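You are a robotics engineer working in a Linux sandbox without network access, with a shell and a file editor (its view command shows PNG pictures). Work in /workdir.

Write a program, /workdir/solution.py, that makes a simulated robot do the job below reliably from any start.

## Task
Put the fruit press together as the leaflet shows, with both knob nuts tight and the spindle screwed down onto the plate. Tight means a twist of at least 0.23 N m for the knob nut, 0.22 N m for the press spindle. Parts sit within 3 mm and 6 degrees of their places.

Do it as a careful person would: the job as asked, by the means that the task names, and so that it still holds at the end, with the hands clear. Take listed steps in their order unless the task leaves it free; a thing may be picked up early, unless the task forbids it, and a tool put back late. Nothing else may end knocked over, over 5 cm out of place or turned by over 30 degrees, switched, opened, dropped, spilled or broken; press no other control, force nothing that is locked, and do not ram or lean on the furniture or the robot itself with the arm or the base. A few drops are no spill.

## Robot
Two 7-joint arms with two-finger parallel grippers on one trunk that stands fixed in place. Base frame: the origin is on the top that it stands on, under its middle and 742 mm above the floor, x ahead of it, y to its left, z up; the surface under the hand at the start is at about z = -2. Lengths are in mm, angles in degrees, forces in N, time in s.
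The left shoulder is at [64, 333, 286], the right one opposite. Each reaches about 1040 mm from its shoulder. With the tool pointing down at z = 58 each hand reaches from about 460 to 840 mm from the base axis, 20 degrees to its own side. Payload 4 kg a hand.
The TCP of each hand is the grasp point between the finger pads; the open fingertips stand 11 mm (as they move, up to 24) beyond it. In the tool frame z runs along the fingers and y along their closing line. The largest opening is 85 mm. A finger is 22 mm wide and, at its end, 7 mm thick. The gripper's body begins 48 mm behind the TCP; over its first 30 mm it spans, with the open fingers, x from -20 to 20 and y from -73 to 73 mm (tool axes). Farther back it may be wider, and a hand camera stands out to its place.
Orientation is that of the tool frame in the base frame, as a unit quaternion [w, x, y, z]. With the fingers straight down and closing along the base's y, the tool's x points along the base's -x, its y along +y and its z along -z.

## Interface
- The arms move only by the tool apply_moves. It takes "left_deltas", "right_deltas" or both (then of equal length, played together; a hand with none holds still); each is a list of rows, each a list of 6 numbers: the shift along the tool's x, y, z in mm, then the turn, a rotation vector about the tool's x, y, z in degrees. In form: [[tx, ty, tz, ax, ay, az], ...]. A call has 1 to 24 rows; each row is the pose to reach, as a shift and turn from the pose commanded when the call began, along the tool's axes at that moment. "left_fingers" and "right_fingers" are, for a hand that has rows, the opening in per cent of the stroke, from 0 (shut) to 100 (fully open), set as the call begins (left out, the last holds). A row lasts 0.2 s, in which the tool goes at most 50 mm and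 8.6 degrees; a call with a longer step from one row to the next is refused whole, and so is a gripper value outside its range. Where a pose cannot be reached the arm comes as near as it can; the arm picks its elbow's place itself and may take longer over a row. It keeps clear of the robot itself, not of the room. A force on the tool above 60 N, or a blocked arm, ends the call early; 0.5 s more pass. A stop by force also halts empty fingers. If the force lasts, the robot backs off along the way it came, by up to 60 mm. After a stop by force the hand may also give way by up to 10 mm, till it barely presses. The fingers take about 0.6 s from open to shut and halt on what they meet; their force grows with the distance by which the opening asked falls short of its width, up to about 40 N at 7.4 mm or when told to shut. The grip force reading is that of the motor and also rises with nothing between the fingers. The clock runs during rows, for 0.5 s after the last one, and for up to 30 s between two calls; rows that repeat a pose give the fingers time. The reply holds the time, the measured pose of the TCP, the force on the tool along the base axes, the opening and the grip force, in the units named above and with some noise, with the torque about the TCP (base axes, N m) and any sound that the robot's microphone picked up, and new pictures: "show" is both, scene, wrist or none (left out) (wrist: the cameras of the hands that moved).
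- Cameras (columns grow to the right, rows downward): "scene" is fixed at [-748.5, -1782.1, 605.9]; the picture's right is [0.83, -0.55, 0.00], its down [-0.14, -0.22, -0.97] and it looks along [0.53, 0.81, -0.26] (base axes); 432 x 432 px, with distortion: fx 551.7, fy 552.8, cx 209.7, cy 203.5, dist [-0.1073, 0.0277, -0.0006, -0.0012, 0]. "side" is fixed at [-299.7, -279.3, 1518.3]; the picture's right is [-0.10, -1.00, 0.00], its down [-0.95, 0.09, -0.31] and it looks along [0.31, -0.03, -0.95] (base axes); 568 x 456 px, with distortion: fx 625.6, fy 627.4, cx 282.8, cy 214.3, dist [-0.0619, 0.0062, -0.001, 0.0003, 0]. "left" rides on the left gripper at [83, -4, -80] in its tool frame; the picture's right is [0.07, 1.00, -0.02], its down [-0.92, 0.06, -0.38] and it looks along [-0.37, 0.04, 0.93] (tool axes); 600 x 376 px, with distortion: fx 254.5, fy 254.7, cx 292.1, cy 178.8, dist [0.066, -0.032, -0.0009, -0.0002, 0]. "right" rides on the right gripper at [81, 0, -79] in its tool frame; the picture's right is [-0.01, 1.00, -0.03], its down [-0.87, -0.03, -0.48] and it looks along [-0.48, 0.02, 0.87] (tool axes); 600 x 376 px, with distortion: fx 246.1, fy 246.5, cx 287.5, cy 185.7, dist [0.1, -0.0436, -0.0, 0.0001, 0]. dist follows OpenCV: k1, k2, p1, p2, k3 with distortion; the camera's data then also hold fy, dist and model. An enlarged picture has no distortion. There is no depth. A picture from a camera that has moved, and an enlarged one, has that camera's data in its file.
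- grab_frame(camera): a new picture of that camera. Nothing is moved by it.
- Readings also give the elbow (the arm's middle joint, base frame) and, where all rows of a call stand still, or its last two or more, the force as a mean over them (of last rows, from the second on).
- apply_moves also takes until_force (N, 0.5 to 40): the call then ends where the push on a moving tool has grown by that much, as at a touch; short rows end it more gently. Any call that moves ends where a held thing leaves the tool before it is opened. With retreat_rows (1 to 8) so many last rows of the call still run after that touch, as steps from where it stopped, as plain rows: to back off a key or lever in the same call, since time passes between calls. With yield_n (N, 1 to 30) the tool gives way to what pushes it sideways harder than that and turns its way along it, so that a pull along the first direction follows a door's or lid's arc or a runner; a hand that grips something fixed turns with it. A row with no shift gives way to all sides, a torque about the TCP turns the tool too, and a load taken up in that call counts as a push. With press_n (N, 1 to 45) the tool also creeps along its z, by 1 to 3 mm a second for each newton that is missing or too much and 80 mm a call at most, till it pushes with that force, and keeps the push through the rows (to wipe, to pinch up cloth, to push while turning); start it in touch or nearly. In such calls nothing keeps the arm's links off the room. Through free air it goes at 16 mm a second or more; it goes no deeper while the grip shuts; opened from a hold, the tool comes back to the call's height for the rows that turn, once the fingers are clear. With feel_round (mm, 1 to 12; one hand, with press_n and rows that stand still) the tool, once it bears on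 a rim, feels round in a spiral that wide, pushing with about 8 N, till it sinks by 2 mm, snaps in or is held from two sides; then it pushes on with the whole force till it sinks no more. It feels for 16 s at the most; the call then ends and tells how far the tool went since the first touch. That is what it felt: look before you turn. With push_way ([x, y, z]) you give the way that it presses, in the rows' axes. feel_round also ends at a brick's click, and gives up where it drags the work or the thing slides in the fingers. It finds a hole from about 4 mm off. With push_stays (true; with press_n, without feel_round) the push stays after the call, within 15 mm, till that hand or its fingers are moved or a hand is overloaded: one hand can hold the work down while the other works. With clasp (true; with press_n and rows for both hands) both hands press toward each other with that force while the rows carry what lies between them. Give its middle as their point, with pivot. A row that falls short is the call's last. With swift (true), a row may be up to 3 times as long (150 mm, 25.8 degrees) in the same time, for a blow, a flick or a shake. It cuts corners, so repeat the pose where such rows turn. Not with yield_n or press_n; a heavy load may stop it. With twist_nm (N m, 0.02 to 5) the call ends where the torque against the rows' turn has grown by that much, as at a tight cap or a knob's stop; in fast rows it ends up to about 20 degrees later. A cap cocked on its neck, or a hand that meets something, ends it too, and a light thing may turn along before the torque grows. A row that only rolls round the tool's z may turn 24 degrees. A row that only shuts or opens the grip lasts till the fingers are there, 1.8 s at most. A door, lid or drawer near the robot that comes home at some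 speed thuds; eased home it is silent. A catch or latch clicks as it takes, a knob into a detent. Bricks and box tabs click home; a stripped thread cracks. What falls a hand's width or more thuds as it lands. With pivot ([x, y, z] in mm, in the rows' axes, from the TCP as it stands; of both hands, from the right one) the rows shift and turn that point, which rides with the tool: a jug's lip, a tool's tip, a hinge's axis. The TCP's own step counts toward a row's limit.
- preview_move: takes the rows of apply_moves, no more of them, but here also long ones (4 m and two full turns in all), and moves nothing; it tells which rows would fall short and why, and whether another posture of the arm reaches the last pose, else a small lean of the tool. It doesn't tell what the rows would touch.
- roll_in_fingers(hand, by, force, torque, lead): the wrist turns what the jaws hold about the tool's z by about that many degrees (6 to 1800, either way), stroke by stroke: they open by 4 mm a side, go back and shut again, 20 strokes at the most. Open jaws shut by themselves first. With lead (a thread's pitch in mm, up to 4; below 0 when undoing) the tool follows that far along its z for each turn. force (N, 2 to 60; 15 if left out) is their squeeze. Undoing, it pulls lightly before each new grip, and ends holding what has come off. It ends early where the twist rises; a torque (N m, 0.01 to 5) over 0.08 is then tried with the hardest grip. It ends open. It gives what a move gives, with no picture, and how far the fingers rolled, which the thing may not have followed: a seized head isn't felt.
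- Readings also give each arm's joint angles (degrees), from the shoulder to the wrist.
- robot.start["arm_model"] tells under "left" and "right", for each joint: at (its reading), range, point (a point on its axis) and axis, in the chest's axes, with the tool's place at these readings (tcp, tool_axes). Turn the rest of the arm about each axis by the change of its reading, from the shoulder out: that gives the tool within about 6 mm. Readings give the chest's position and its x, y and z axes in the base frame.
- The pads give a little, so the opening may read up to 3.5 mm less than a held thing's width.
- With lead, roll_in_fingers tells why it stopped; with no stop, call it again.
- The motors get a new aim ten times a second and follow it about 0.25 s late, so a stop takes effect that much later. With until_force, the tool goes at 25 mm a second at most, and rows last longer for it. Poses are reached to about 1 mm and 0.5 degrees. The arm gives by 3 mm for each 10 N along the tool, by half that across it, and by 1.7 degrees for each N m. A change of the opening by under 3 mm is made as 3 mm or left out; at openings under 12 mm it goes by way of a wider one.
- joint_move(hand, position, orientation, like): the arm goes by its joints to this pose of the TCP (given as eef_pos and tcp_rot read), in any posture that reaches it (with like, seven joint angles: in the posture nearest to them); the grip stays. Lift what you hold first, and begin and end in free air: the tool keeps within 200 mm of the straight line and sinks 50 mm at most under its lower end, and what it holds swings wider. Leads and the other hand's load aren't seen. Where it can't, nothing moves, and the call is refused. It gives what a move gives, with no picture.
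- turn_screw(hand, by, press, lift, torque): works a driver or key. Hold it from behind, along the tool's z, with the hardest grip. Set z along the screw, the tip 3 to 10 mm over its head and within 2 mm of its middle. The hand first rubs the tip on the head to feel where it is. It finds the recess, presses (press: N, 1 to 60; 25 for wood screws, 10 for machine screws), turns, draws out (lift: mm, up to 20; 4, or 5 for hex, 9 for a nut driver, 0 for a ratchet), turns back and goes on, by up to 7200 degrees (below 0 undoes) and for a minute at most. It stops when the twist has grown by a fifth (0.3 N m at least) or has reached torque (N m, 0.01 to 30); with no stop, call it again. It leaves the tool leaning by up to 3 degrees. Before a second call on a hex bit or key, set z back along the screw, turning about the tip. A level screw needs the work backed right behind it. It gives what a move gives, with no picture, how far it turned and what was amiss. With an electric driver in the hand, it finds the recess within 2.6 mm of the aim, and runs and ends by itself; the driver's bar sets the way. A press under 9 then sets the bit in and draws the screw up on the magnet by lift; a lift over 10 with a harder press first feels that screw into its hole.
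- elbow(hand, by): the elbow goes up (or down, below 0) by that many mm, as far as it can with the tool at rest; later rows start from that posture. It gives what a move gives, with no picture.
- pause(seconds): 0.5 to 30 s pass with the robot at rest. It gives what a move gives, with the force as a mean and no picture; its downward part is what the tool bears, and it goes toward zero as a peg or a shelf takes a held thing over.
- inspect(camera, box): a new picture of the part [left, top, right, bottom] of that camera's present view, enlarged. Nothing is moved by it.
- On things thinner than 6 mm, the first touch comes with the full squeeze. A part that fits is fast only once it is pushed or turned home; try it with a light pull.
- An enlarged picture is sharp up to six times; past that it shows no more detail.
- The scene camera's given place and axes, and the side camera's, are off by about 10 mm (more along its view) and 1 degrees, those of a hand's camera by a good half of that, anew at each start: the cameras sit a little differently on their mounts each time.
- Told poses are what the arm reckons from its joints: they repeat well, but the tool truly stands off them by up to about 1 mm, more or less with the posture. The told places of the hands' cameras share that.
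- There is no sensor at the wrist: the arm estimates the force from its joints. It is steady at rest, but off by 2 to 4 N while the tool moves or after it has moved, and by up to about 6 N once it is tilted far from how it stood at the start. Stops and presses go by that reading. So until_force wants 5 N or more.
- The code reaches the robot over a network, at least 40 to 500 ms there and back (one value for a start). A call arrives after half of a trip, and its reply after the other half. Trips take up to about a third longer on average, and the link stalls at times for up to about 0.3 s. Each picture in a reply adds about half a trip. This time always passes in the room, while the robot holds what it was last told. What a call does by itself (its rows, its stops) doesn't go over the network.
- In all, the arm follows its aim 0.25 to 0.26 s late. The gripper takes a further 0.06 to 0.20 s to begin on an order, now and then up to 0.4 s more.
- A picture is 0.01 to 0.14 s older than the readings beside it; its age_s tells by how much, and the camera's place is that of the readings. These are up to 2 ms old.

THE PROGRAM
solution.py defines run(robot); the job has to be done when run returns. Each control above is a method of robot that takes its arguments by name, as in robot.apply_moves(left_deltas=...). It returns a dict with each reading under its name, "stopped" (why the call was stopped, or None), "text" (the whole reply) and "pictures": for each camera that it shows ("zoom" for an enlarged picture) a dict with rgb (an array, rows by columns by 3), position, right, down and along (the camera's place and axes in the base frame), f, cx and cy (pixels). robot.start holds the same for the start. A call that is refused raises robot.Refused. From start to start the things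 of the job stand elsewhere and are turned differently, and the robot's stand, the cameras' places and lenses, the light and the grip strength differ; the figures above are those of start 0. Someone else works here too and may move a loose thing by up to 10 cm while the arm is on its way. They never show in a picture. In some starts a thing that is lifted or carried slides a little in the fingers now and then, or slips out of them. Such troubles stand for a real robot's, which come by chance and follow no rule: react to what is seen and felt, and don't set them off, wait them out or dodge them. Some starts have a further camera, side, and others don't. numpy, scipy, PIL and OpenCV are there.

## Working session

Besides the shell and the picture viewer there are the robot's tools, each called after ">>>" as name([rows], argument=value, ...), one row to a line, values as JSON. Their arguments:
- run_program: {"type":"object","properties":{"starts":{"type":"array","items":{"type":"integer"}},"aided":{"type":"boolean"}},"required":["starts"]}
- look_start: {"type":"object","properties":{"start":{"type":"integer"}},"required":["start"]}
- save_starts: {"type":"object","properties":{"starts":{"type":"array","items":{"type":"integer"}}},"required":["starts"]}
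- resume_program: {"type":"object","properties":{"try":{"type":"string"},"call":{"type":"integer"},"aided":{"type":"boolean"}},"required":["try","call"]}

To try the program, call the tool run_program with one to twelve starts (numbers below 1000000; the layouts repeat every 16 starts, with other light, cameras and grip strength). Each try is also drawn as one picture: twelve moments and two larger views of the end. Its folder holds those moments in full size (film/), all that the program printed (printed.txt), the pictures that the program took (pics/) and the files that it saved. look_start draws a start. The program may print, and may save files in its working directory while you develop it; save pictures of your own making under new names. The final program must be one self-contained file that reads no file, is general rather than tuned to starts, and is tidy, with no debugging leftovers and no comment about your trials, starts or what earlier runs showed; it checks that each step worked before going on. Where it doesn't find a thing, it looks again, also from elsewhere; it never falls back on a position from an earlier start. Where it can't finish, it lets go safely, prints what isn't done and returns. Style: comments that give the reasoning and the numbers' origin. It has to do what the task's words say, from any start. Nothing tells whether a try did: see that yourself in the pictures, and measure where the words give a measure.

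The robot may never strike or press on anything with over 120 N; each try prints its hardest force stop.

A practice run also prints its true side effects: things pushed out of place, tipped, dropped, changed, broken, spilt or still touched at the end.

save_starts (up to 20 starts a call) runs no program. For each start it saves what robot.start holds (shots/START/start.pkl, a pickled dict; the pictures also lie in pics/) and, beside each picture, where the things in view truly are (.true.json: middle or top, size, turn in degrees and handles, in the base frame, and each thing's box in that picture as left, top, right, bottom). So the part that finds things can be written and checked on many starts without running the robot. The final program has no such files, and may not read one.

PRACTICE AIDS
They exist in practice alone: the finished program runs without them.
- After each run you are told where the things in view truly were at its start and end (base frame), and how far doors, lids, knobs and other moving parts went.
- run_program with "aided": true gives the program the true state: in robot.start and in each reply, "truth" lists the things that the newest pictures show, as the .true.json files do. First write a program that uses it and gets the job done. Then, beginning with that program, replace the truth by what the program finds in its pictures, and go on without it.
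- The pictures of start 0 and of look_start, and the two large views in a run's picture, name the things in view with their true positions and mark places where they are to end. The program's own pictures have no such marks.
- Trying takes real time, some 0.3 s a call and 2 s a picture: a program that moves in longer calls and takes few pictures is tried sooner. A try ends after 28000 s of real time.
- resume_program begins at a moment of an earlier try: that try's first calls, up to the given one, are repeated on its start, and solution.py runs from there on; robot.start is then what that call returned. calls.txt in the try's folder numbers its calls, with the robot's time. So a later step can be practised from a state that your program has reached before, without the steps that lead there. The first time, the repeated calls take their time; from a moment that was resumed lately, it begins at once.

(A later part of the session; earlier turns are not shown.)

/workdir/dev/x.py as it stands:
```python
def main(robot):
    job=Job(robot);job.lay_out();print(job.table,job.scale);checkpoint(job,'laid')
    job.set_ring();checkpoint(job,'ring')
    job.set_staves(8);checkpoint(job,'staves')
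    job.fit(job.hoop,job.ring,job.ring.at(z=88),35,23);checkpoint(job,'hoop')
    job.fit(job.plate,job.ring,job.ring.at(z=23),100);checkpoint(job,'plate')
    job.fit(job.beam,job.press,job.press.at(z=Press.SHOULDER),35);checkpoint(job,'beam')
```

View /workdir/v/a.png

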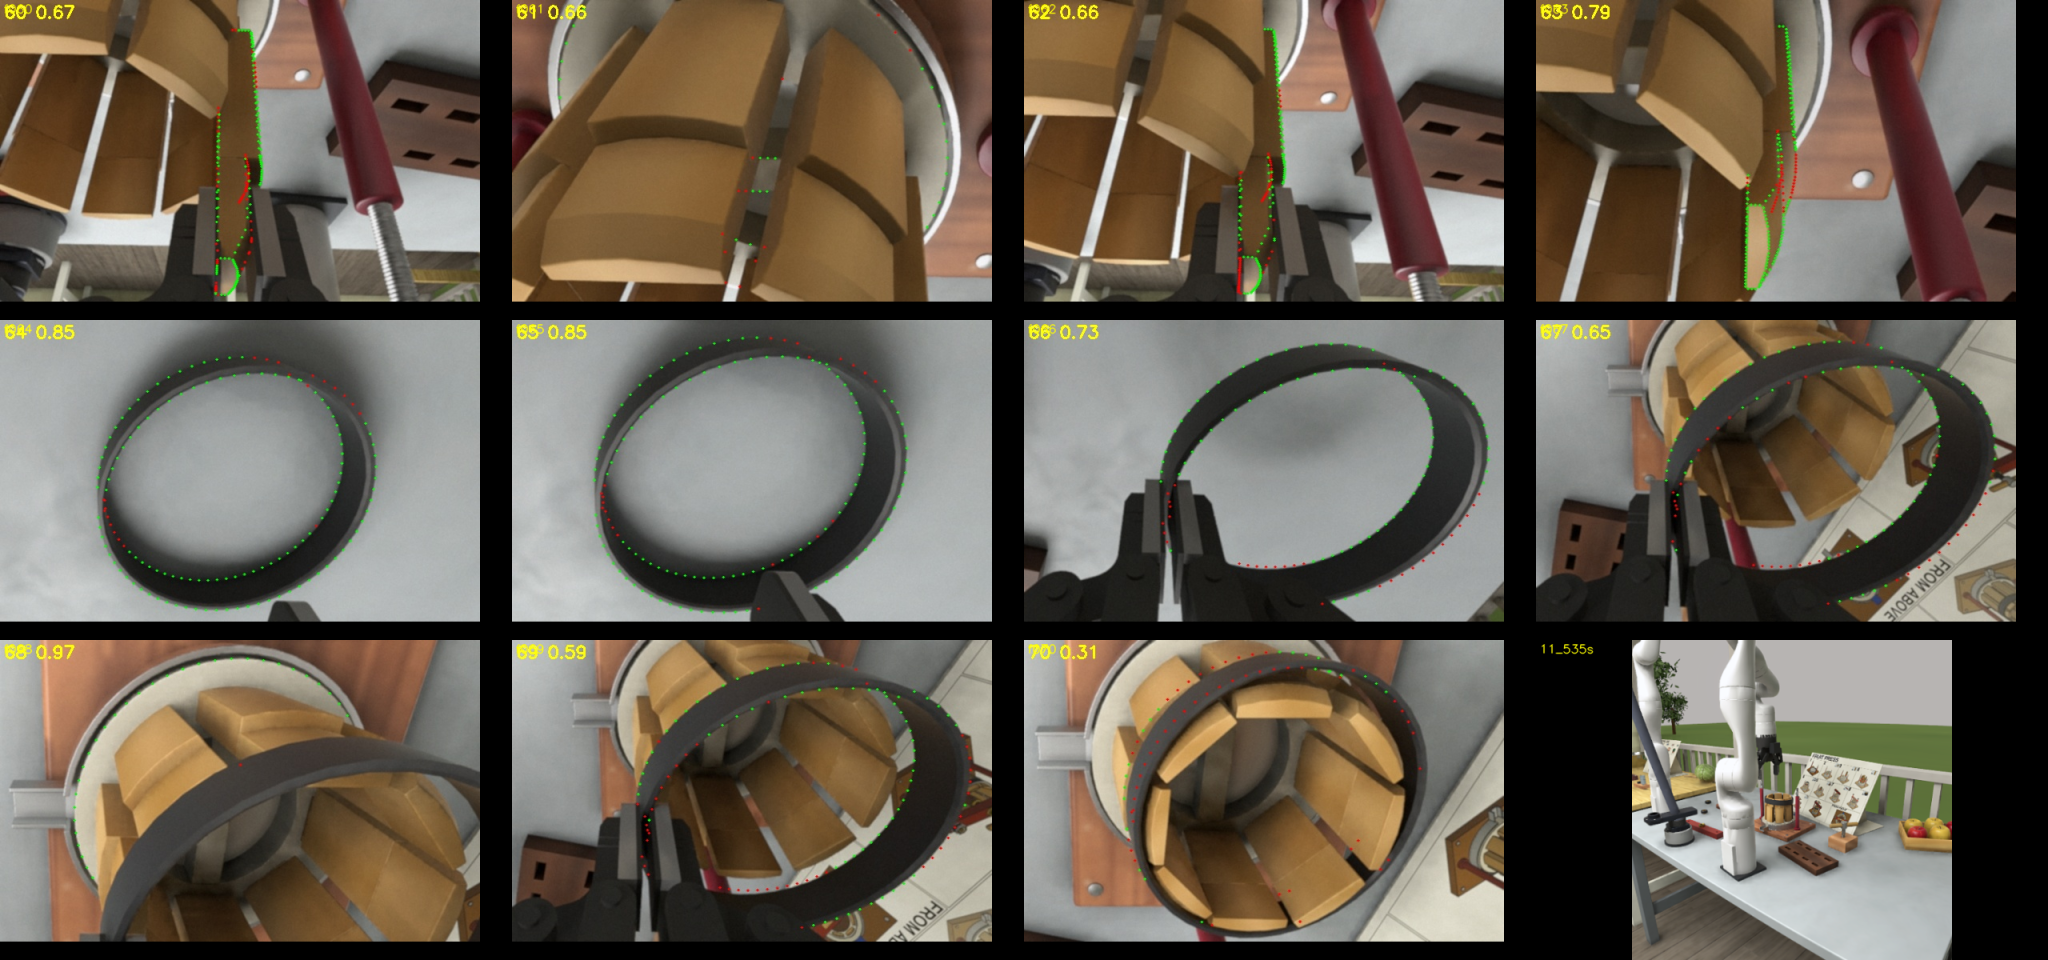

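```bash
cd /workdir && wc -l src/*.py dev/tail.py dev/x.py && cat src/10_geometry.py src/20_view.py src/30_edges.py
```

```text
   84 src/10_geometry.py
   91 src/20_view.py
  131 src/30_edges.py
   72 src/40_search.py
   53 src/50_hand.py
  262 src/60_things.py
  185 src/70_arm.py
  198 src/80_bench.py
  127 src/90_job.py
   72 dev/tail.py
    7 dev/x.py
 1282 total
from collections import namedtuple
from functools import lru_cache
from itertools import product

import cv2
import numpy as np
from scipy import fft
from scipy.ndimage import gaussian_filter
from scipy.optimize import least_squares, linear_sum_assignment
from scipy.spatial.transform import Rotation

UP = np.array([0.0, 0.0, 1.0])


class Trouble(Exception):
    """A step did not work; the message tells what was seen or felt."""


# ------------------------------------------------------------------------------ geometry

def wrap(angle, period=360.0):
    return (angle + period / 2) % period - period / 2


def unit(v):
    return v / np.maximum(np.linalg.norm(v, axis=-1, keepdims=True), 1e-9)


def bearing(v):
    return float(np.degrees(np.arctan2(v[1], v[0])))


def heading(angle):
    return np.array([np.cos(np.radians(angle)), np.sin(np.radians(angle)), 0.0])


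def turn(x=0.0, y=0.0, z=0.0):
    """The matrix of a rotation vector given in degrees."""
    return cv2.Rodrigues(np.radians(np.array([x, y, z], float)))[0]


def turn_vector(matrix):
    return Rotation.from_matrix(matrix).as_rotvec(degrees=True)


class Pose:
    """A place and its axes; `a @ b` chains two poses, `a(points)` maps points."""

    def __init__(self, p=(0, 0, 0), R=np.eye(3)):
        self.p, self.R = np.array(p, float), np.array(R, float)

    def __matmul__(self, other):
        return Pose(self(other.p), self.R @ other.R)

    def __call__(self, points):
        return np.asarray(points, float) @ self.R.T + self.p

    def inverse(self):
        return Pose(-self.R.T @ self.p, self.R.T)

    def shifted(self, by):
        return Pose(self.p + by, self.R)

    def raised(self, by):
        return self.shifted(by * UP)

    def spun(self, angle):
        """The same place, turned about the vertical."""
        return Pose(self.p, turn(z=angle) @ self.R)

    @property
    def yaw(self):
        return bearing(self.R[:, 0])

    @property
    def lean(self):
        """The angle between the z axis and the upward vertical."""
        return float(np.degrees(np.arccos(np.clip(self.R[2, 2], -1, 1))))


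def upright(p, yaw=0.0):
    return Pose(p, turn(z=yaw))


# ------------------------------------------------------------------------------ pictures

class View:
    """A hand camera's picture. `mount` is the correction to the camera's told pose."""

    def __init__(self, picture, mount, tool):
        self.rgb = np.asarray(picture["rgb"], np.uint8)
        axes = np.array([picture["right"], picture["down"], picture["along"]], float).T
        self.told = Pose(picture["position"], Rotation.from_matrix(axes).as_matrix())
        self.eye = self.told @ mount
        self.tool = tool
        self.f = np.array([picture["f"], picture.get("fy", picture["f"])], float)
        # cx and cy count from the picture's corner, array indices from a pixel's middle.
        self.centre = np.array([picture["cx"], picture["cy"]], float) - 0.5
        self.dist = np.array(picture.get("dist", np.zeros(5)), float)
        self.size = np.array(self.rgb.shape[1::-1])

    def project(self, points):
        v = (np.asarray(points, float) - self.eye.p) @ self.eye.R
        n = v[..., :2] / np.maximum(v[..., 2:], 1.0)
        if self.dist.any():
            k1, k2, p1, p2, _ = self.dist
            x, y = np.clip(n[..., 0], -2, 2), np.clip(n[..., 1], -2, 2)
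            r2 = np.minimum(x * x + y * y, 3.0)  # the polynomial folds back outside the picture
            n = n * (1 + k1 * r2 + k2 * r2 * r2)[..., None] + np.stack(
                [2 * p1 * x * y + p2 * (r2 + 2 * x * x), p1 * (r2 + 2 * y * y) + 2 * p2 * x * y], -1)
        return n * self.f + self.centre

    def contains(self, pixels, border=0.0):
        return ((pixels >= border) & (pixels <= self.size - 1 - border)).all(-1)

    def rays(self, pixels):
        """Unit directions of pixels, in the camera's own axes."""
        matrix = np.array([[self.f[0], 0, self.centre[0]], [0, self.f[1], self.centre[1]], [0, 0, 1]])
        flat = cv2.undistortPoints(np.reshape(pixels, (-1, 1, 2)).astype(float), matrix, self.dist)
        return unit(np.c_[flat[:, 0], np.ones(len(flat))])

    def colours(self, pixels):
        """The colours at a two-dimensional array of pixels."""
        return cv2.remap(self.rgb.astype(np.float32), pixels.astype(np.float32), None,
                         cv2.INTER_LINEAR, borderMode=cv2.BORDER_REPLICATE)

    def fingers(self):
        """Mask of the open fingers, from their stated size with 10 mm to spare."""
        mask = np.zeros(self.rgb.shape[:2], np.uint8)
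        for side in (-1, 1):
            corners = [(x, side * y, z) for x in (-21, 21) for y, z in ((33, 21), (66, 21), (0, -45), (95, -45))]
            hull = cv2.convexHull(self.project(self.tool(corners)).astype(np.int32))
            cv2.fillConvexPoly(mask, hull, 1)
        return mask


def calibrate(views):
    """The mount correction under which rays to the same landmarks meet best.

    Returns it with the number of landmark pairs that agree with it."""
    sift = cv2.SIFT_create(nfeatures=900, contrastThreshold=0.02, enable_precise_upscale=True)
    marks = []
    for view in views:
        points, looks = sift.detectAndCompute(cv2.cvtColor(view.rgb, cv2.COLOR_RGB2GRAY), 1 - view.fingers())
        if len(points) >= 10:
            marks.append((view, view.rays(np.array([k.pt for k in points])), looks))

    def gaps(mount, pair):
        """The angle (mrad) by which each two rays miss one plane, and whether they converge."""
        first, second, a, b = pair
        first, second = first.told @ mount, second.told @ mount
        a, b, base = a @ first.R.T, b @ second.R.T, second.p - first.p
        na, nb = np.cross(base, a), np.cross(base, b)
        return 1000 * (na * b).sum(1) / np.sqrt((na * na + nb * nb).sum(1)), (a - b) @ base > 0

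    pairs = []
    for i, (first, a, looks_a) in enumerate(marks):
        for second, b, looks_b in marks[:i]:
            found = np.array([(m.queryIdx, m.trainIdx) for m, n in cv2.BFMatcher().knnMatch(looks_a, looks_b, k=2)
                              if m.distance < 0.8 * n.distance], int).reshape(-1, 2)
            gap, ahead = gaps(Pose(), (first, second, a[found[:, 0]], b[found[:, 1]]))
            found = found[ahead & (np.abs(gap) < 60)]  # the told mount explains no larger miss
            if len(found) >= 8 and np.linalg.norm(first.told.p - second.told.p) > 30:
                pairs.append((first, second, a[found[:, 0]], b[found[:, 1]]))

    def misses(x):
        mount = Pose(x[:3], turn(*x[3:]))
        return np.concatenate([gaps(mount, pair)[0] for pair in pairs] + [x / 10])

    x = np.zeros(6)
    for softness in (10, 3, 1):  # one pixel is about 4 mrad
        x = least_squares(misses, x, loss="cauchy", f_scale=softness, xtol=1e-4).x
    return Pose(x[:3], turn(*x[3:])), int((np.abs(misses(x)) < 3).sum())


# ------------------------------------------------------------------------------ outlines
# An outline is an array with one row for each sample: its point, its direction and a cue.
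# The inside lies to the left of the direction, and the cue holds the weights of red, green
# and blue by which the inside exceeds the outside. Differences survive any colour cast.

BRIGHT = np.array([0.4, 0.4, 0.4])
DARK = -BRIGHT
WARM = np.array([1.0, 0.0, -1.0])
RED = np.array([1.0, -1.0, 0.0])
YELLOW = np.array([0.0, 1.0, -1.0])
ANY = np.zeros(3)


def edge(points, directions, cue):
    return np.c_[points, unit(directions), np.tile(cue, (len(points), 1))]


def line(a, b, cue, step=3.0):
    a, b = np.array(a, float), np.array(b, float)
    count = max(2, int(round(np.linalg.norm(b - a) / step)))
    share = (np.arange(count)[:, None] + 0.75) / (count + 0.5)
    return edge(a + share * (b - a), np.tile(b - a, (count, 1)), cue)


def polygon(corners, cue, step=3.0):
    corners = np.array(corners, float)
    return np.vstack([line(a, b, cue, step) for a, b in zip(corners, np.roll(corners, -1, 0))])


def rectangle(centre, length, width, cue, yaw=0.0, step=3.0):
    corners = np.array([(1, 1, 0), (-1, 1, 0), (-1, -1, 0), (1, -1, 0)]) * (length / 2, width / 2, 0)
    return polygon(upright(centre, yaw)(corners), cue, step)


def arc(centre, radius, cue, middle=0.0, span=360.0, count=36):
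    a = np.radians(middle + span * ((np.arange(count) + 0.5) / count - 0.5))
    return edge(centre + radius * np.c_[np.cos(a), np.sin(a), 0 * a], np.c_[-np.sin(a), np.cos(a), 0 * a], cue)


def rod(a, b, radius, eye, cue, step=3.0):
    """The two flanks that a cylinder from a to b shows to the eye."""
    a, b = np.array(a, float), np.array(b, float)
    side = np.cross(b - a, eye - a)
    side = unit(side) * radius / np.sqrt(max(0.5, 1 - (radius * np.linalg.norm(b - a)) ** 2 / (side @ side + 1e-9)))
    return np.vstack([line(a + side, b + side, cue, step), line(b - side, a - side, cue, step)])


def solid(sections, eye, cue, step=2.0):
    """The silhouette and the sharp creases of a body lofted through level polygons."""
    faces = [sections[0][::-1], sections[-1]] + [
        np.array([lower[i - 1], lower[i], upper[i], upper[i - 1]])
        for lower, upper in zip(sections, sections[1:]) for i in range(len(lower))]
    normals = {}
    for face in faces:
        area = np.cross(face, np.roll(face, -1, 0)).sum(0)
        if np.linalg.norm(area) > 1:
            normals.update({(tuple(a), tuple(b)): unit(area) for a, b in zip(face, np.roll(face, -1, 0))})
    lines = []
    for (a, b), normal in normals.items():
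        beyond = normals.get((b, a), normal)
        if normal @ (eye - a) > 0 >= beyond @ (eye - a):
            lines.append(line(a, b, cue, step if a[2] == b[2] else 2 * step))
        elif normal @ (eye - a) > 0 and normal @ beyond < 0.7 and a < b:
            lines.append(line(a, b, ANY, step if a[2] == b[2] else 2 * step))
    return np.vstack(lines)


def moved(outline, pose, scale=1.0):
    return np.c_[pose(scale * outline[:, :3]), outline[:, 3:6] @ pose.R.T, outline[:, 6:]]


def edges_near(view, outline, reach):
    """Searches `reach` mm to both sides of each sample for colour steps that suit its cue.

    Gives the samples' pixels, their outward normals in mm per pixel, and the offsets (mm)
    and strengths (0 to 1) of the best steps."""
    pixels = view.project(outline[:, :3])
    along = unit(view.project(outline[:, :3] + 0.1 * outline[:, 3:6]) - pixels)
    out = np.c_[-along[:, 1], along[:, 0]]
    per_mm = view.f[0] / np.maximum((outline[:, :3] - view.eye.p) @ view.eye.R[:, 2], 30)
    spacing = np.maximum(0.5, reach * per_mm / 24)
    across = spacing[:, None, None] * np.arange(-28, 29)[:, None] * out[:, None]
    strip = pixels[:, None, None] + np.array([-2.4, -1.2, 0, 1.2, 2.4])[:, None, None] * along[:, None, None]
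    profile = view.colours((strip + across[:, None]).reshape(len(pixels), -1, 2))
    profile = cv2.GaussianBlur(profile.reshape(len(pixels), 5, -1, 3).mean(1), (7, 1), 1.3)
    drop = profile[:, :-4] - profile[:, 4:]
    cue = outline[:, None, 6:]
    step = np.where(cue.any(-1), (drop * cue).sum(-1), 0.7 * np.linalg.norm(drop, axis=-1))
    before, here, after = step[:, :-2], step[:, 1:-1], step[:, 2:]
    place = np.arange(-25, 26) + 0.5 * (before - after) / np.minimum(before - 2 * here + after, -1e-6)
    # Steps under 3 grey levels are grain; from about 20 on, one is as good as another.
    height = np.where((here > before) & (here >= after), np.maximum(here - 3, 0), 0)
    height *= view.contains(pixels, 4)[:, None]
    best = np.argsort(-height, axis=1)[:, :4]
    height, place = np.take_along_axis(height, best, 1), np.take_along_axis(place, best, 1)
    strength = height / (0.5 * height + 0.5 * height[:, :1] + 6)
    return pixels, out / per_mm[:, None], np.clip(place, -26, 26) * (spacing / per_mm)[:, None], strength


def settle(trace, views, spread, reach, fine=0.3):
    """Finds the x for which the outlines trace(x, view) lie on the edges of all views.

    `spread` is how far each entry of x may be from zero. The tolerance shrinks from `reach`
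    to `fine` mm, so that the outline as a whole decides which edges are its own. Returns x
    and, for each view, the support (0 to 1) of each sample, NaN where it is out of sight."""
    spread = np.array(spread, float)
    x = np.zeros(len(spread))
    for width in (reach, max(reach / 3, 4 * fine)):
        slopes, offsets, strengths, seen = [], [], [], []
        for view in views:
            pixels, out, offset, strength = edges_near(view, trace(x, view), width)
            slopes.append(np.stack([100 * ((view.project(trace(x + nudge, view)[:, :3]) - pixels) * out).sum(1)
                                    for nudge in np.diag(spread / 100)], 1))
            offsets.append(offset)
            strengths.append(strength)
            seen.append(view.contains(pixels, 4))
        slope, offset, strength = np.vstack(slopes), np.vstack(offsets), np.vstack(strengths)
        so_far, change = x / np.maximum(spread, 1e-9), np.zeros(len(x))
        for tolerance in np.r_[np.geomspace(width / 2, fine, 16), [fine] * 4]:
            miss = offset - (slope @ change)[:, None]
            pull = strength * np.exp(-0.5 * (miss / tolerance) ** 2)
            share = pull / (pull.sum(1, keepdims=True) + 0.3)
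            # Neighbouring samples err alike, so five of them count as one against the spread.
            weighted = slope.T / (5 * tolerance ** 2)
            change += np.linalg.solve((weighted * share.sum(1)) @ slope + np.eye(len(x)),
                                      weighted @ (share * miss).sum(1) - so_far - change)
        x = x + change * spread
    support = np.where(np.concatenate(seen), (strength * (np.abs(miss) < 2 * fine)).max(1) > 0.3, np.nan)
    return x, np.split(support, np.cumsum([len(s) for s in seen])[:-1])
```

```bash
cd /workdir && cat src/40_search.py src/50_hand.py src/60_things.py
```

```text
# ------------------------------------------------------------------------------ searching

class Chart:
    """Several views laid onto level planes. Edges that lie in a plane add up there, while
    those above or below it fall on a different cell in each view and fade."""

    CELL = 2.0  # mm; about one pixel of a camera half a metre up

    def __init__(self, views, low, high):
        self.low = np.array(low[:2], float)
        self.size = tuple(fft.next_fast_len(int(n)) for n in (np.array(high[:2]) - self.low) / self.CELL)
        self.sheets, self.layers = [], {}
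        for view in views:
            lens = np.array([[view.f[0], 0, view.centre[0]], [0, view.f[1], view.centre[1]], [0, 0, 1]])
            columns, rows = np.meshgrid(*map(np.arange, view.size))
            rays = unit(np.dstack([columns, rows, np.ones_like(rows)]) @ np.linalg.inv(lens).T)
            clear = cv2.erode(cv2.undistort(1 - view.fingers(), lens, view.dist), np.ones((7, 7)), borderValue=0)
            # A view counts by its pixels per square millimetre of the plane.
            weight = clear * np.maximum(-rays @ view.eye.R[2], 0) ** 3 * (view.f[0] / view.eye.p[2]) ** 2
            rgb = cv2.undistort(view.rgb, lens, view.dist).astype(np.float32)
            self.sheets.append((lens @ view.eye.R.T, view.eye.p, rgb, weight.astype(np.float32)))

    def points(self, z):
        columns, rows = np.meshgrid(*map(np.arange, self.size))
        return np.dstack([columns, rows, 0 * rows]) * self.CELL + np.r_[self.low, z]

    def steps(self, z, cue):
        """For each view, its steps in the plane z (complex, at most 1 long) and their weight."""
        for camera, eye, rgb, weight in self.sheets:
            plane = camera @ np.c_[self.CELL * np.eye(3)[:, :2], np.r_[self.low, z] - eye]
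            shade, weight = (cv2.warpPerspective(sheet, plane, self.size, flags=cv2.INTER_LINEAR | cv2.WARP_INVERSE_MAP)
                             for sheet in (rgb @ np.float32(cue), weight))
            step = cv2.Sobel(shade, -1, 1, 0, scale=0.25) + 1j * cv2.Sobel(shade, -1, 0, 1, scale=0.25)
            yield step / (np.abs(step) + 12), weight  # 12 grey levels count half

    def layer(self, z, cue):
        """The spectrum of all views' mean step."""
        if (z, cue) not in self.layers:
            total, weights = 0, 0.05
            for step, weight in self.steps(z, cue):
                total, weights = total + step * weight, weights + weight
            self.layers[z, cue] = fft.fft2(gaussian_filter(total / weights, 1.0))
        return self.layers[z, cue]

    def seek(self, outline, foot, scale, yaws, count=1, where=None):
        """The `count` best places of an upright outline, as (score, pose), best first.

        `where` tells for an array of points whether it may stand there."""
        outline = outline[outline[:, 6:].any(1)]
        kinds, kind = np.unique(outline[:, [2, 6, 7, 8]], axis=0, return_inverse=True)
        best, best_yaw = np.full(self.size[::-1], -1.0), np.zeros(self.size[::-1])
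        for yaw in yaws:
            turned, spectrum = moved(outline, upright((0, 0, 0), yaw), scale), 0
            for number, (z, *cue) in enumerate(kinds):
                samples = turned[kind.ravel() == number]
                stamp = np.zeros(best.shape, np.complex64)
                column, row = np.round(samples[:, :2] / self.CELL).astype(int).T
                np.add.at(stamp, (row, column), 1j * (samples[:, 3] + 1j * samples[:, 4]))
                spectrum = spectrum + self.layer(foot + scale * z, tuple(cue)) * fft.fft2(stamp).conj()
            score = fft.ifft2(spectrum).real / len(outline)
            best_yaw[score > best] = yaw
            best = np.maximum(best, score)
        found, points = [], self.points(foot)
        if where:
            best[~where(points)] = -1
        for _ in range(count):
            _, score, _, cell = cv2.minMaxLoc(best)
            found.append((score, upright(points[cell[::-1]], best_yaw[cell[::-1]])))
            cv2.circle(best, cell, 15, -1, -1)
        return found


# ------------------------------------------------------------------------------ the hand

STROKE = 85.0


def hand_axes(yaw, tilt=0.0):
    """Fingers down and the camera on the side `yaw`; a tilt above zero raises the camera.

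    The tilt is about the closing line, so the pads stay parallel to upright faces."""
    return turn(z=yaw) @ np.diag([1.0, -1.0, -1.0]) @ turn(y=tilt)


def fingertip(opening):
    """How far the tips stand beyond the TCP: an arc through the stated 11 and 24 mm."""
    return np.sqrt(57.5 ** 2 - (opening / 2 - 5.7) ** 2) - 33.1


def beads(a, b, radius, xs=(0,)):
    """Overlapping spheres (x, y, z, radius) from a to b, repeated at each offset in xs."""
    count = 2 + int(np.linalg.norm(np.subtract(b, a)) / (1.3 * radius))
    return [(p[0] + x, p[1], p[2], radius) for p in np.linspace(a, b, count) for x in xs]


@lru_cache(maxsize=None)
def finger_spheres(opening):
    """The fingers in the tool's frame, as one hand's camera shows those of the other."""
    y, z = opening / 2, fingertip(opening)
    finger = np.array(beads((0, y + 3.7, z - 3.5), (0, y + 3.7, z - 35), 3.9, (-7.3, 0, 7.3))  # pad
                      + beads((0, y + 9, z - 11), (0, y + 9, z - 35), 5, (-3, 3))  # its backing
                      + beads((0, y + 7.5, z - 44), (0, 13, -78), 6.5, (-13, 0, 13))  # inner link
                      + beads((0, y + 14, z - 46), (0, y + 25, z - 51), 6.5, (-7, 7))  # knuckle
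                      + beads((0, y + 25, z - 51), (0, 56 + y / 7, -64 - y / 2), 8, (-3, 3)))  # outer link
    return np.vstack([finger, finger * (1, -1, 1, 1)])


PALM = np.array(beads((0, -22, -70), (0, 22, -70), 21) + beads((0, -22, -90), (0, 22, -90), 21)
                + beads((0, 0, -130), (0, 0, -310), 45)  # coupling and wrist
                + beads((80, -6, -98), (80, 6, -98), 19) + beads((52, -4, -112), (52, 4, -112), 13)  # camera
                + beads((-42, -6, -97), (-42, 6, -97), 14)  # the box opposite it
                + beads((55, -18, -178), (55, 18, -178), 28))  # the housing above it


def fingertip_offset(views):
    """By how much the open fingertips seem out of place, in the tool's frame.

    Far landmarks fix a camera's axes well, but its place only to a millimetre or two."""
    y, z = STROKE / 2 + 0.15, fingertip(STROKE)
    edges = np.array([[(-11, y, z - 30), (-11, y, z - 10)], [(-3, y, z), (9, y, z)],
                      [(11, y + 0.5, z), (11, y + 6.5, z)], [(11, y + 7.5, z - 2), (11, y + 7.5, z - 11)]])
    outline = np.vstack([line(b, a, DARK, 1) for a, b in edges] + [line(a, b, DARK, 1) for a, b in edges * (1, -1, 1)])
    return settle(lambda x, view: moved(outline, view.tool @ Pose(x)), views, (2, 2, 2), 4)[0]


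# ------------------------------------------------------------------------------ the things
# All sizes were measured on the kit with the hand cameras. The whole kit is larger or smaller
# by one common factor, `scale`. A thing's frame lies in the middle of its foot.

Grip = namedtuple("Grip", "pose width opening cost")


def box(x, y, length, width, bottom, top):
    return x, y, length / 2, width / 2, 0, bottom, top


def drum(x, y, radius, bottom, top):
    return x, y, 0, 0, radius, bottom, top


class Thing:
    """Something on the table. `blocks` enclose it; `pattern` is its outline from far above."""

    name, blocks, pattern = "", (), None
    symmetry = 1  # how many turns about its axis look alike; 0 for a round thing
    rise = 25  # by how much it must be lifted to come free of its place

    def __init__(self, pose, scale=1.0):
        self.pose, self.scale = pose, scale

    def outline(self, eye):
        """What an eye at this point of the thing's own frame sees of it."""
        return self.pattern

    def at(self, x=0.0, y=0.0, z=0.0, yaw=0.0):
        return self.pose @ upright(self.scale * np.array([x, y, z]), yaw)

    @property
    def height(self):
        return self.scale * max(block[6] for block in self.blocks)

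    @property
    def radius(self):
        return self.scale * max(np.hypot(abs(x) + a, abs(y) + b) + r for x, y, a, b, r, _, _ in self.blocks)

    def distance(self, points, solid_below=True):
        """From points to its surface. To a hand that comes from above, all under it is solid."""
        blocks = np.array(self.blocks, float)
        p = self.pose.inverse()(points)[..., None, :] / self.scale
        off = np.abs(p[..., :2] - blocks[:, :2]) - blocks[:, 2:4]
        side = np.linalg.norm(np.maximum(off, 0), axis=-1) + np.minimum(off.max(-1), 0) - blocks[:, 4]
        under = -np.inf if solid_below else blocks[:, 5] - p[..., 2]
        return self.scale * np.maximum(np.maximum(side, under), p[..., 2] - blocks[:, 6]).min(-1)

    def rims(self):
        """Points round the upper and lower edges of its blocks, in its own frame."""
        around = np.array([heading(a)[:2] for a in np.arange(0, 360, 22.5)])
        square = around / np.abs(around).max(1, keepdims=True)
        return self.scale * np.array([(*p, z) for x, y, a, b, r, bottom, top in self.blocks
                                      for p in (x, y) + square * (a, b) + around * r for z in (bottom, top)])

    def pinch(self, tip, yaw, tilt, width, spare, cost=0.0):
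        """A grip on `width` with the middle of the fingertips at `tip`, from `spare` mm wider."""
        axes, width = hand_axes(yaw, tilt), width * self.scale
        return Grip(Pose(self.scale * np.array(tip) - fingertip(width) * axes[:, 2], axes),
                    width, width + spare, cost + abs(tilt) / 12)


def slanted(depth, yaw, tilt):
    """The way from a point between the pads to the fingertips `depth` beyond it."""
    return depth * hand_axes(yaw, tilt)[:, 2]


class Press(Thing):
    """The base with its pan and posts; x points from the spout to the notch in the rim."""

    name = "press base"
    BOARD, FLOOR, RIM, SHOULDER, STUD = 20.7, 26, 45.1, 166, 201  # heights
    POSTS = (-103.4, 103.4)
    blocks = [box(7, 0, 193, 250, 0, BOARD), drum(0, 0, 80, 0, FLOOR), box(-95, 0, 34, 24, 0, 40),
              *[drum(0, y, r, 0, top) for y in POSTS for r, top in ((14, 29), (8, 166), (4, 201))]]
    board = np.vstack([rectangle((7, 0, BOARD), 193, 249.7, WARM, step=6),
                       *[arc((7.4 + x, y, 21.2), 5.5, -WARM, count=8) for x in (-81, 81) for y in (-108.7, 108.7)]])
    pattern = np.vstack([board, arc(RIM * UP, 79.8, -WARM, count=80), rectangle((-92, 0, 29), 25, 16, -WARM),
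                         *[arc((0, y, z), r, RED, count=12) for y in POSTS for z, r in ((29, 14), (166, 8))]])

    def outline(self, eye):
        parts = [self.board, arc(self.RIM * UP, 79.75, ANY, 90, 140), arc(self.RIM * UP, 79.75, ANY, -90, 140)]
        for y in self.POSTS:
            parts += [rod((0, y, 40), (0, y, 161), 7.9, eye, RED, 5), rod((0, y, 174), (0, y, 198), 3.9, eye, ANY)]
        return np.vstack(parts)


class Ring(Thing):
    """The stave ring; x points to its blue tab."""

    name = "stave ring"
    TOP, SLOTS = 23, 52
    blocks = [drum(0, 0, 74, 0, TOP), box(85, 0, 22, 22, 15, TOP)]
    face = np.vstack([arc(TOP * UP, 74, BRIGHT, 180, 335, 60),
                      arc(TOP * UP, 41, DARK, 0, 140, 15), arc(TOP * UP, 41, DARK, 180, 140, 15),
                      line((8, -35, TOP), (8, 35, TOP), BRIGHT), line((-8, 35, TOP), (-8, -35, TOP), BRIGHT),
                      *[rectangle(52 * heading(a) + 23 * UP, 9.9, 25.3, DARK, a, 4) for a in range(0, 360, 45)]])
    pattern = np.vstack([face, rectangle((85, 0, TOP), 22, 22, -WARM, step=1.5)])

    def outline(self, eye):
        return self.face

    def grips(self):
        """By the bar across its middle. The bar runs from post to post, and so the hand must
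        lean or stand off the middle for its camera to pass."""
        return [self.pinch(slanted(9, yaw, tilt) + (0, y, 16), yaw, tilt, 16, 10, abs(y) / 20)
                for yaw in (90, -90) for tilt in range(-20, 26, 5) for y in (0, -6, 6, -12, 12)]


def stave_section(thickness, z):
    """Flat on the inside, and outside an arc round the basket's middle."""
    bow = [(thickness - 4.5 - 2.5 * (y / 17) ** 2, y, z) for y in (-17, -8.5, 0, 8.5, 17)]
    return np.array([(-4.5, -17, z), *bow, (-4.5, 17, z)])


class Stave(Thing):
    """A stave; x points to its curved outer side, and its frame lies under the tenon."""

    name, rise = "stave", 30
    TENON, SHOULDER, TOP = 18, 83, 118
    blocks = [box(0, 0, 9, 24, 0, TENON), box(3.3, 0, 15.6, 34, TENON, SHOULDER), box(1, 0, 11, 34, SHOULDER, TOP)]
    pattern = polygon(stave_section(6.5, TOP), WARM)

    def outline(self, eye):
        body = [stave_section(*level) for level in ((15.6, 18), (15.6, 83), (11, 83), (11, 108), (6.5, 118))]
        tenon = np.array([(-4.5, -12, 0), (4.5, -12, 0), (4.5, 12, 0), (-4.5, 12, 0)])
        tip = solid([tenon, tenon + UP], eye, WARM)
        return np.vstack([solid(body, eye, WARM, 1.5), tip[tip[:, 2] == 0]])

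    def grips(self):
        """By the faces of its upper end, or, where no neighbour is in the way, by its edges."""
        return [self.pinch(slanted(12, yaw, tilt) + (1, 0, 103), yaw, tilt, width, 10, cost)
                for yaw, width, cost in ((90, 11, 0), (-90, 11, 0), (0, 34, 0.5), (180, 34, 0.5))
                for tilt in range(-40, 41, 8)]


class Rack(Thing):
    name, symmetry = "stave rack", 2
    SEATS = [(27.7 * side, y, 4, 90 - 90 * side) for side in (-1, 1) for y in (-75, -25, 25, 75)]
    blocks = [box(0, 0, 100, 210, 0, 22)]
    pattern = np.vstack([rectangle(22 * UP, 100, 210, DARK, step=5),
                         *[moved(Stave.pattern, upright(seat[:3], seat[3])) for seat in SEATS]])


class Hoop(Thing):
    name, symmetry = "iron hoop", 0
    INNER, OUTER, TOP = 59.15, 62.15, 22
    blocks = [drum(0, 0, OUTER, 0, TOP)]
    # From afar and aslant, the thin wall looks like a band some 10 mm wide.
    pattern = np.vstack([arc(11 * UP, 66, DARK, count=60), arc(11 * UP, 55.5, BRIGHT, count=60)])

    def outline(self, eye):
        near, away = bearing(eye), np.hypot(eye[0], eye[1])
        outer, inner = (2 * np.degrees(np.arccos(min(0.99, r / max(away, 1)))) for r in (self.OUTER, self.INNER))
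        return np.vstack([arc(z * UP, r, cue, middle, span, int(span / 5)) for z, r, cue, middle, span in (
            (0, self.OUTER, DARK, near, outer), (self.TOP, self.OUTER, DARK, near + 180, 360 - outer),
            (self.TOP, self.INNER, BRIGHT, near, inner), (0, self.INNER, BRIGHT, near + 180, 360 - inner))])

    def grips(self):
        """By the upper 9 mm of its wall, so that the rest can pass over the staves' bevels."""
        return [self.pinch(60.65 * heading(a) + 13 * UP, a + side, tilt, 3, 16, abs(tilt) / 5)
                for a in range(0, 360, 20) for side in (90, -90) for tilt in (0, -12, 12)]


class Plate(Thing):
    name, symmetry = "pressing plate", 0
    TOP = 103
    blocks = [drum(0, 0, 44, 0, 14), drum(0, 0, 13, 14, TOP)]
    pattern = np.vstack([arc(14 * UP, 44, WARM, count=50), arc(TOP * UP, 13, YELLOW, count=30)])

    def outline(self, eye):
        return np.vstack([arc(13.5 * UP, 43.8, ANY, count=50), arc(102.5 * UP, 13, ANY),
                          rod(30 * UP, 98 * UP, 13, eye, ANY)])

    def grips(self):
        return [self.pinch(slanted(11, yaw, tilt) + 91 * UP, yaw, tilt, 26, 14)
                for yaw in range(0, 360, 20) for tilt in range(-30, 31, 10)]


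class Beam(Thing):
    name, symmetry = "cross beam", 2
    TOP, BUSH = 24, 32
    blocks = [box(0, 0, 36, 244, 0, TOP), drum(0, 0, 14, TOP, BUSH)]
    pattern = np.vstack([rectangle(TOP * UP, 36, 244, RED, step=5), arc(BUSH * UP, 14, YELLOW, count=20)])

    def outline(self, eye):
        return np.vstack([rectangle(self.TOP * UP, 35.6, 243.6, ANY, step=4), arc(self.BUSH * UP, 14.1, ANY),
                          arc(self.BUSH * UP, 9.6, ANY, count=24),
                          *[arc((0, y, self.TOP), 4.65, ANY, count=16) for y in Press.POSTS]])

    def grips(self):
        return [self.pinch(slanted(8, yaw, tilt) + (0, y, 14), yaw, tilt, 36, 14, abs(y) / 20)
                for yaw in (90, -90) for tilt in range(-30, 31, 10) for y in (0, -30, 30, -55, 55)]


class Nut(Thing):
    name, symmetry = "knob nut", 0
    TOP = 18
    blocks = [drum(0, 0, 17, 0, TOP)]
    pattern = np.vstack([arc(14 * UP, 16.5, DARK, count=30), arc(TOP * UP, 9, WARM, count=30)])

    def outline(self, eye):
        return np.vstack([arc(self.TOP * UP, 9.05, WARM), arc(self.TOP * UP, 4.26, ANY, count=18)])

    def grips(self):
        return [self.pinch(slanted(6, yaw, tilt) + (10 + abs(tilt) / 7) * UP, yaw, tilt, 33, 14)
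                for yaw in range(0, 360, 20) for tilt in range(-40, 51, 10)]


class Spindle(Thing):
    """The press spindle; x runs along its handle."""

    name, symmetry, rise = "press spindle", 2, 48
    HANDLE, TOP = 84, 96
    blocks = [drum(0, 0, 7, 0, 72), drum(0, 0, 12, 72, TOP), box(0, 0, 110, 16, 76, 92)]
    pattern = np.vstack([rectangle((34, 0, 86), 42, 16, YELLOW), rectangle((-34, 0, 86), 42, 16, YELLOW),
                         arc(TOP * UP, 12, -WARM, count=30)])

    def outline(self, eye):
        return np.vstack([arc(self.TOP * UP, 11.8, ANY), rod(5 * UP, 66 * UP, 7, eye, ANY),
                          *[rod((15 * g, 0, self.HANDLE), (52 * g, 0, self.HANDLE), 8, eye, ANY, 2) for g in (-1, 1)]])

    def grips(self):
        """By the hub, with the handle passing between the pads."""
        return [self.pinch(73 * UP, yaw, 0, 24, 14) for yaw in (0, 180)]


class Block(Thing):
    """The block in which the spindle stands, its tip 6 above the table."""

    name, symmetry = "spindle's block", 4
    blocks = [box(0, 0, 80, 80, 0, 42)]
    pattern = np.vstack([rectangle(42 * UP, 80, 80, WARM, step=5), arc(102 * UP, 12, -WARM, count=30)])


class Leaflet(Thing):
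    """The leaflet's stand, a tent whose front rises from x = -100 to the ridge at x = 0."""

    name = "leaflet"
    blocks = [box(0, 0, 215 * (1 - z / 290), 460, 0, z + 32) for z in range(0, 280, 32)]
    pattern = np.vstack([line((-100, 215, 0), (-100, -215, 0), BRIGHT, 6),
                         *[line((x + 12 * g, 218 * g, 2.76 * (x + 100)), (x - 12 * g, 218 * g, 2.76 * (x + 100)), BRIGHT, 2)
                           for x in (-88, -64, -40) for g in (-1, 1)]])


class Pole(Thing):
    """The robot's camera pole with its foot and bracket; it leans backward."""

    blocks = [drum(0, 0, 60, 0, 20), drum(0, 0, 48, 0, 80), box(-20, 0, 170, 60, 0, 135), box(-120, 0, 260, 50, 0, 1500)]


class Column(Thing):
    """An arm's foot, up to its shoulder."""

    blocks = [box(0, 0, 106, 106, 0, 10), drum(0, 0, 50, 0, 340)]


class ParkedArm(Thing):
    blocks = [drum(0, 0, 65, 0, 1500)]
```

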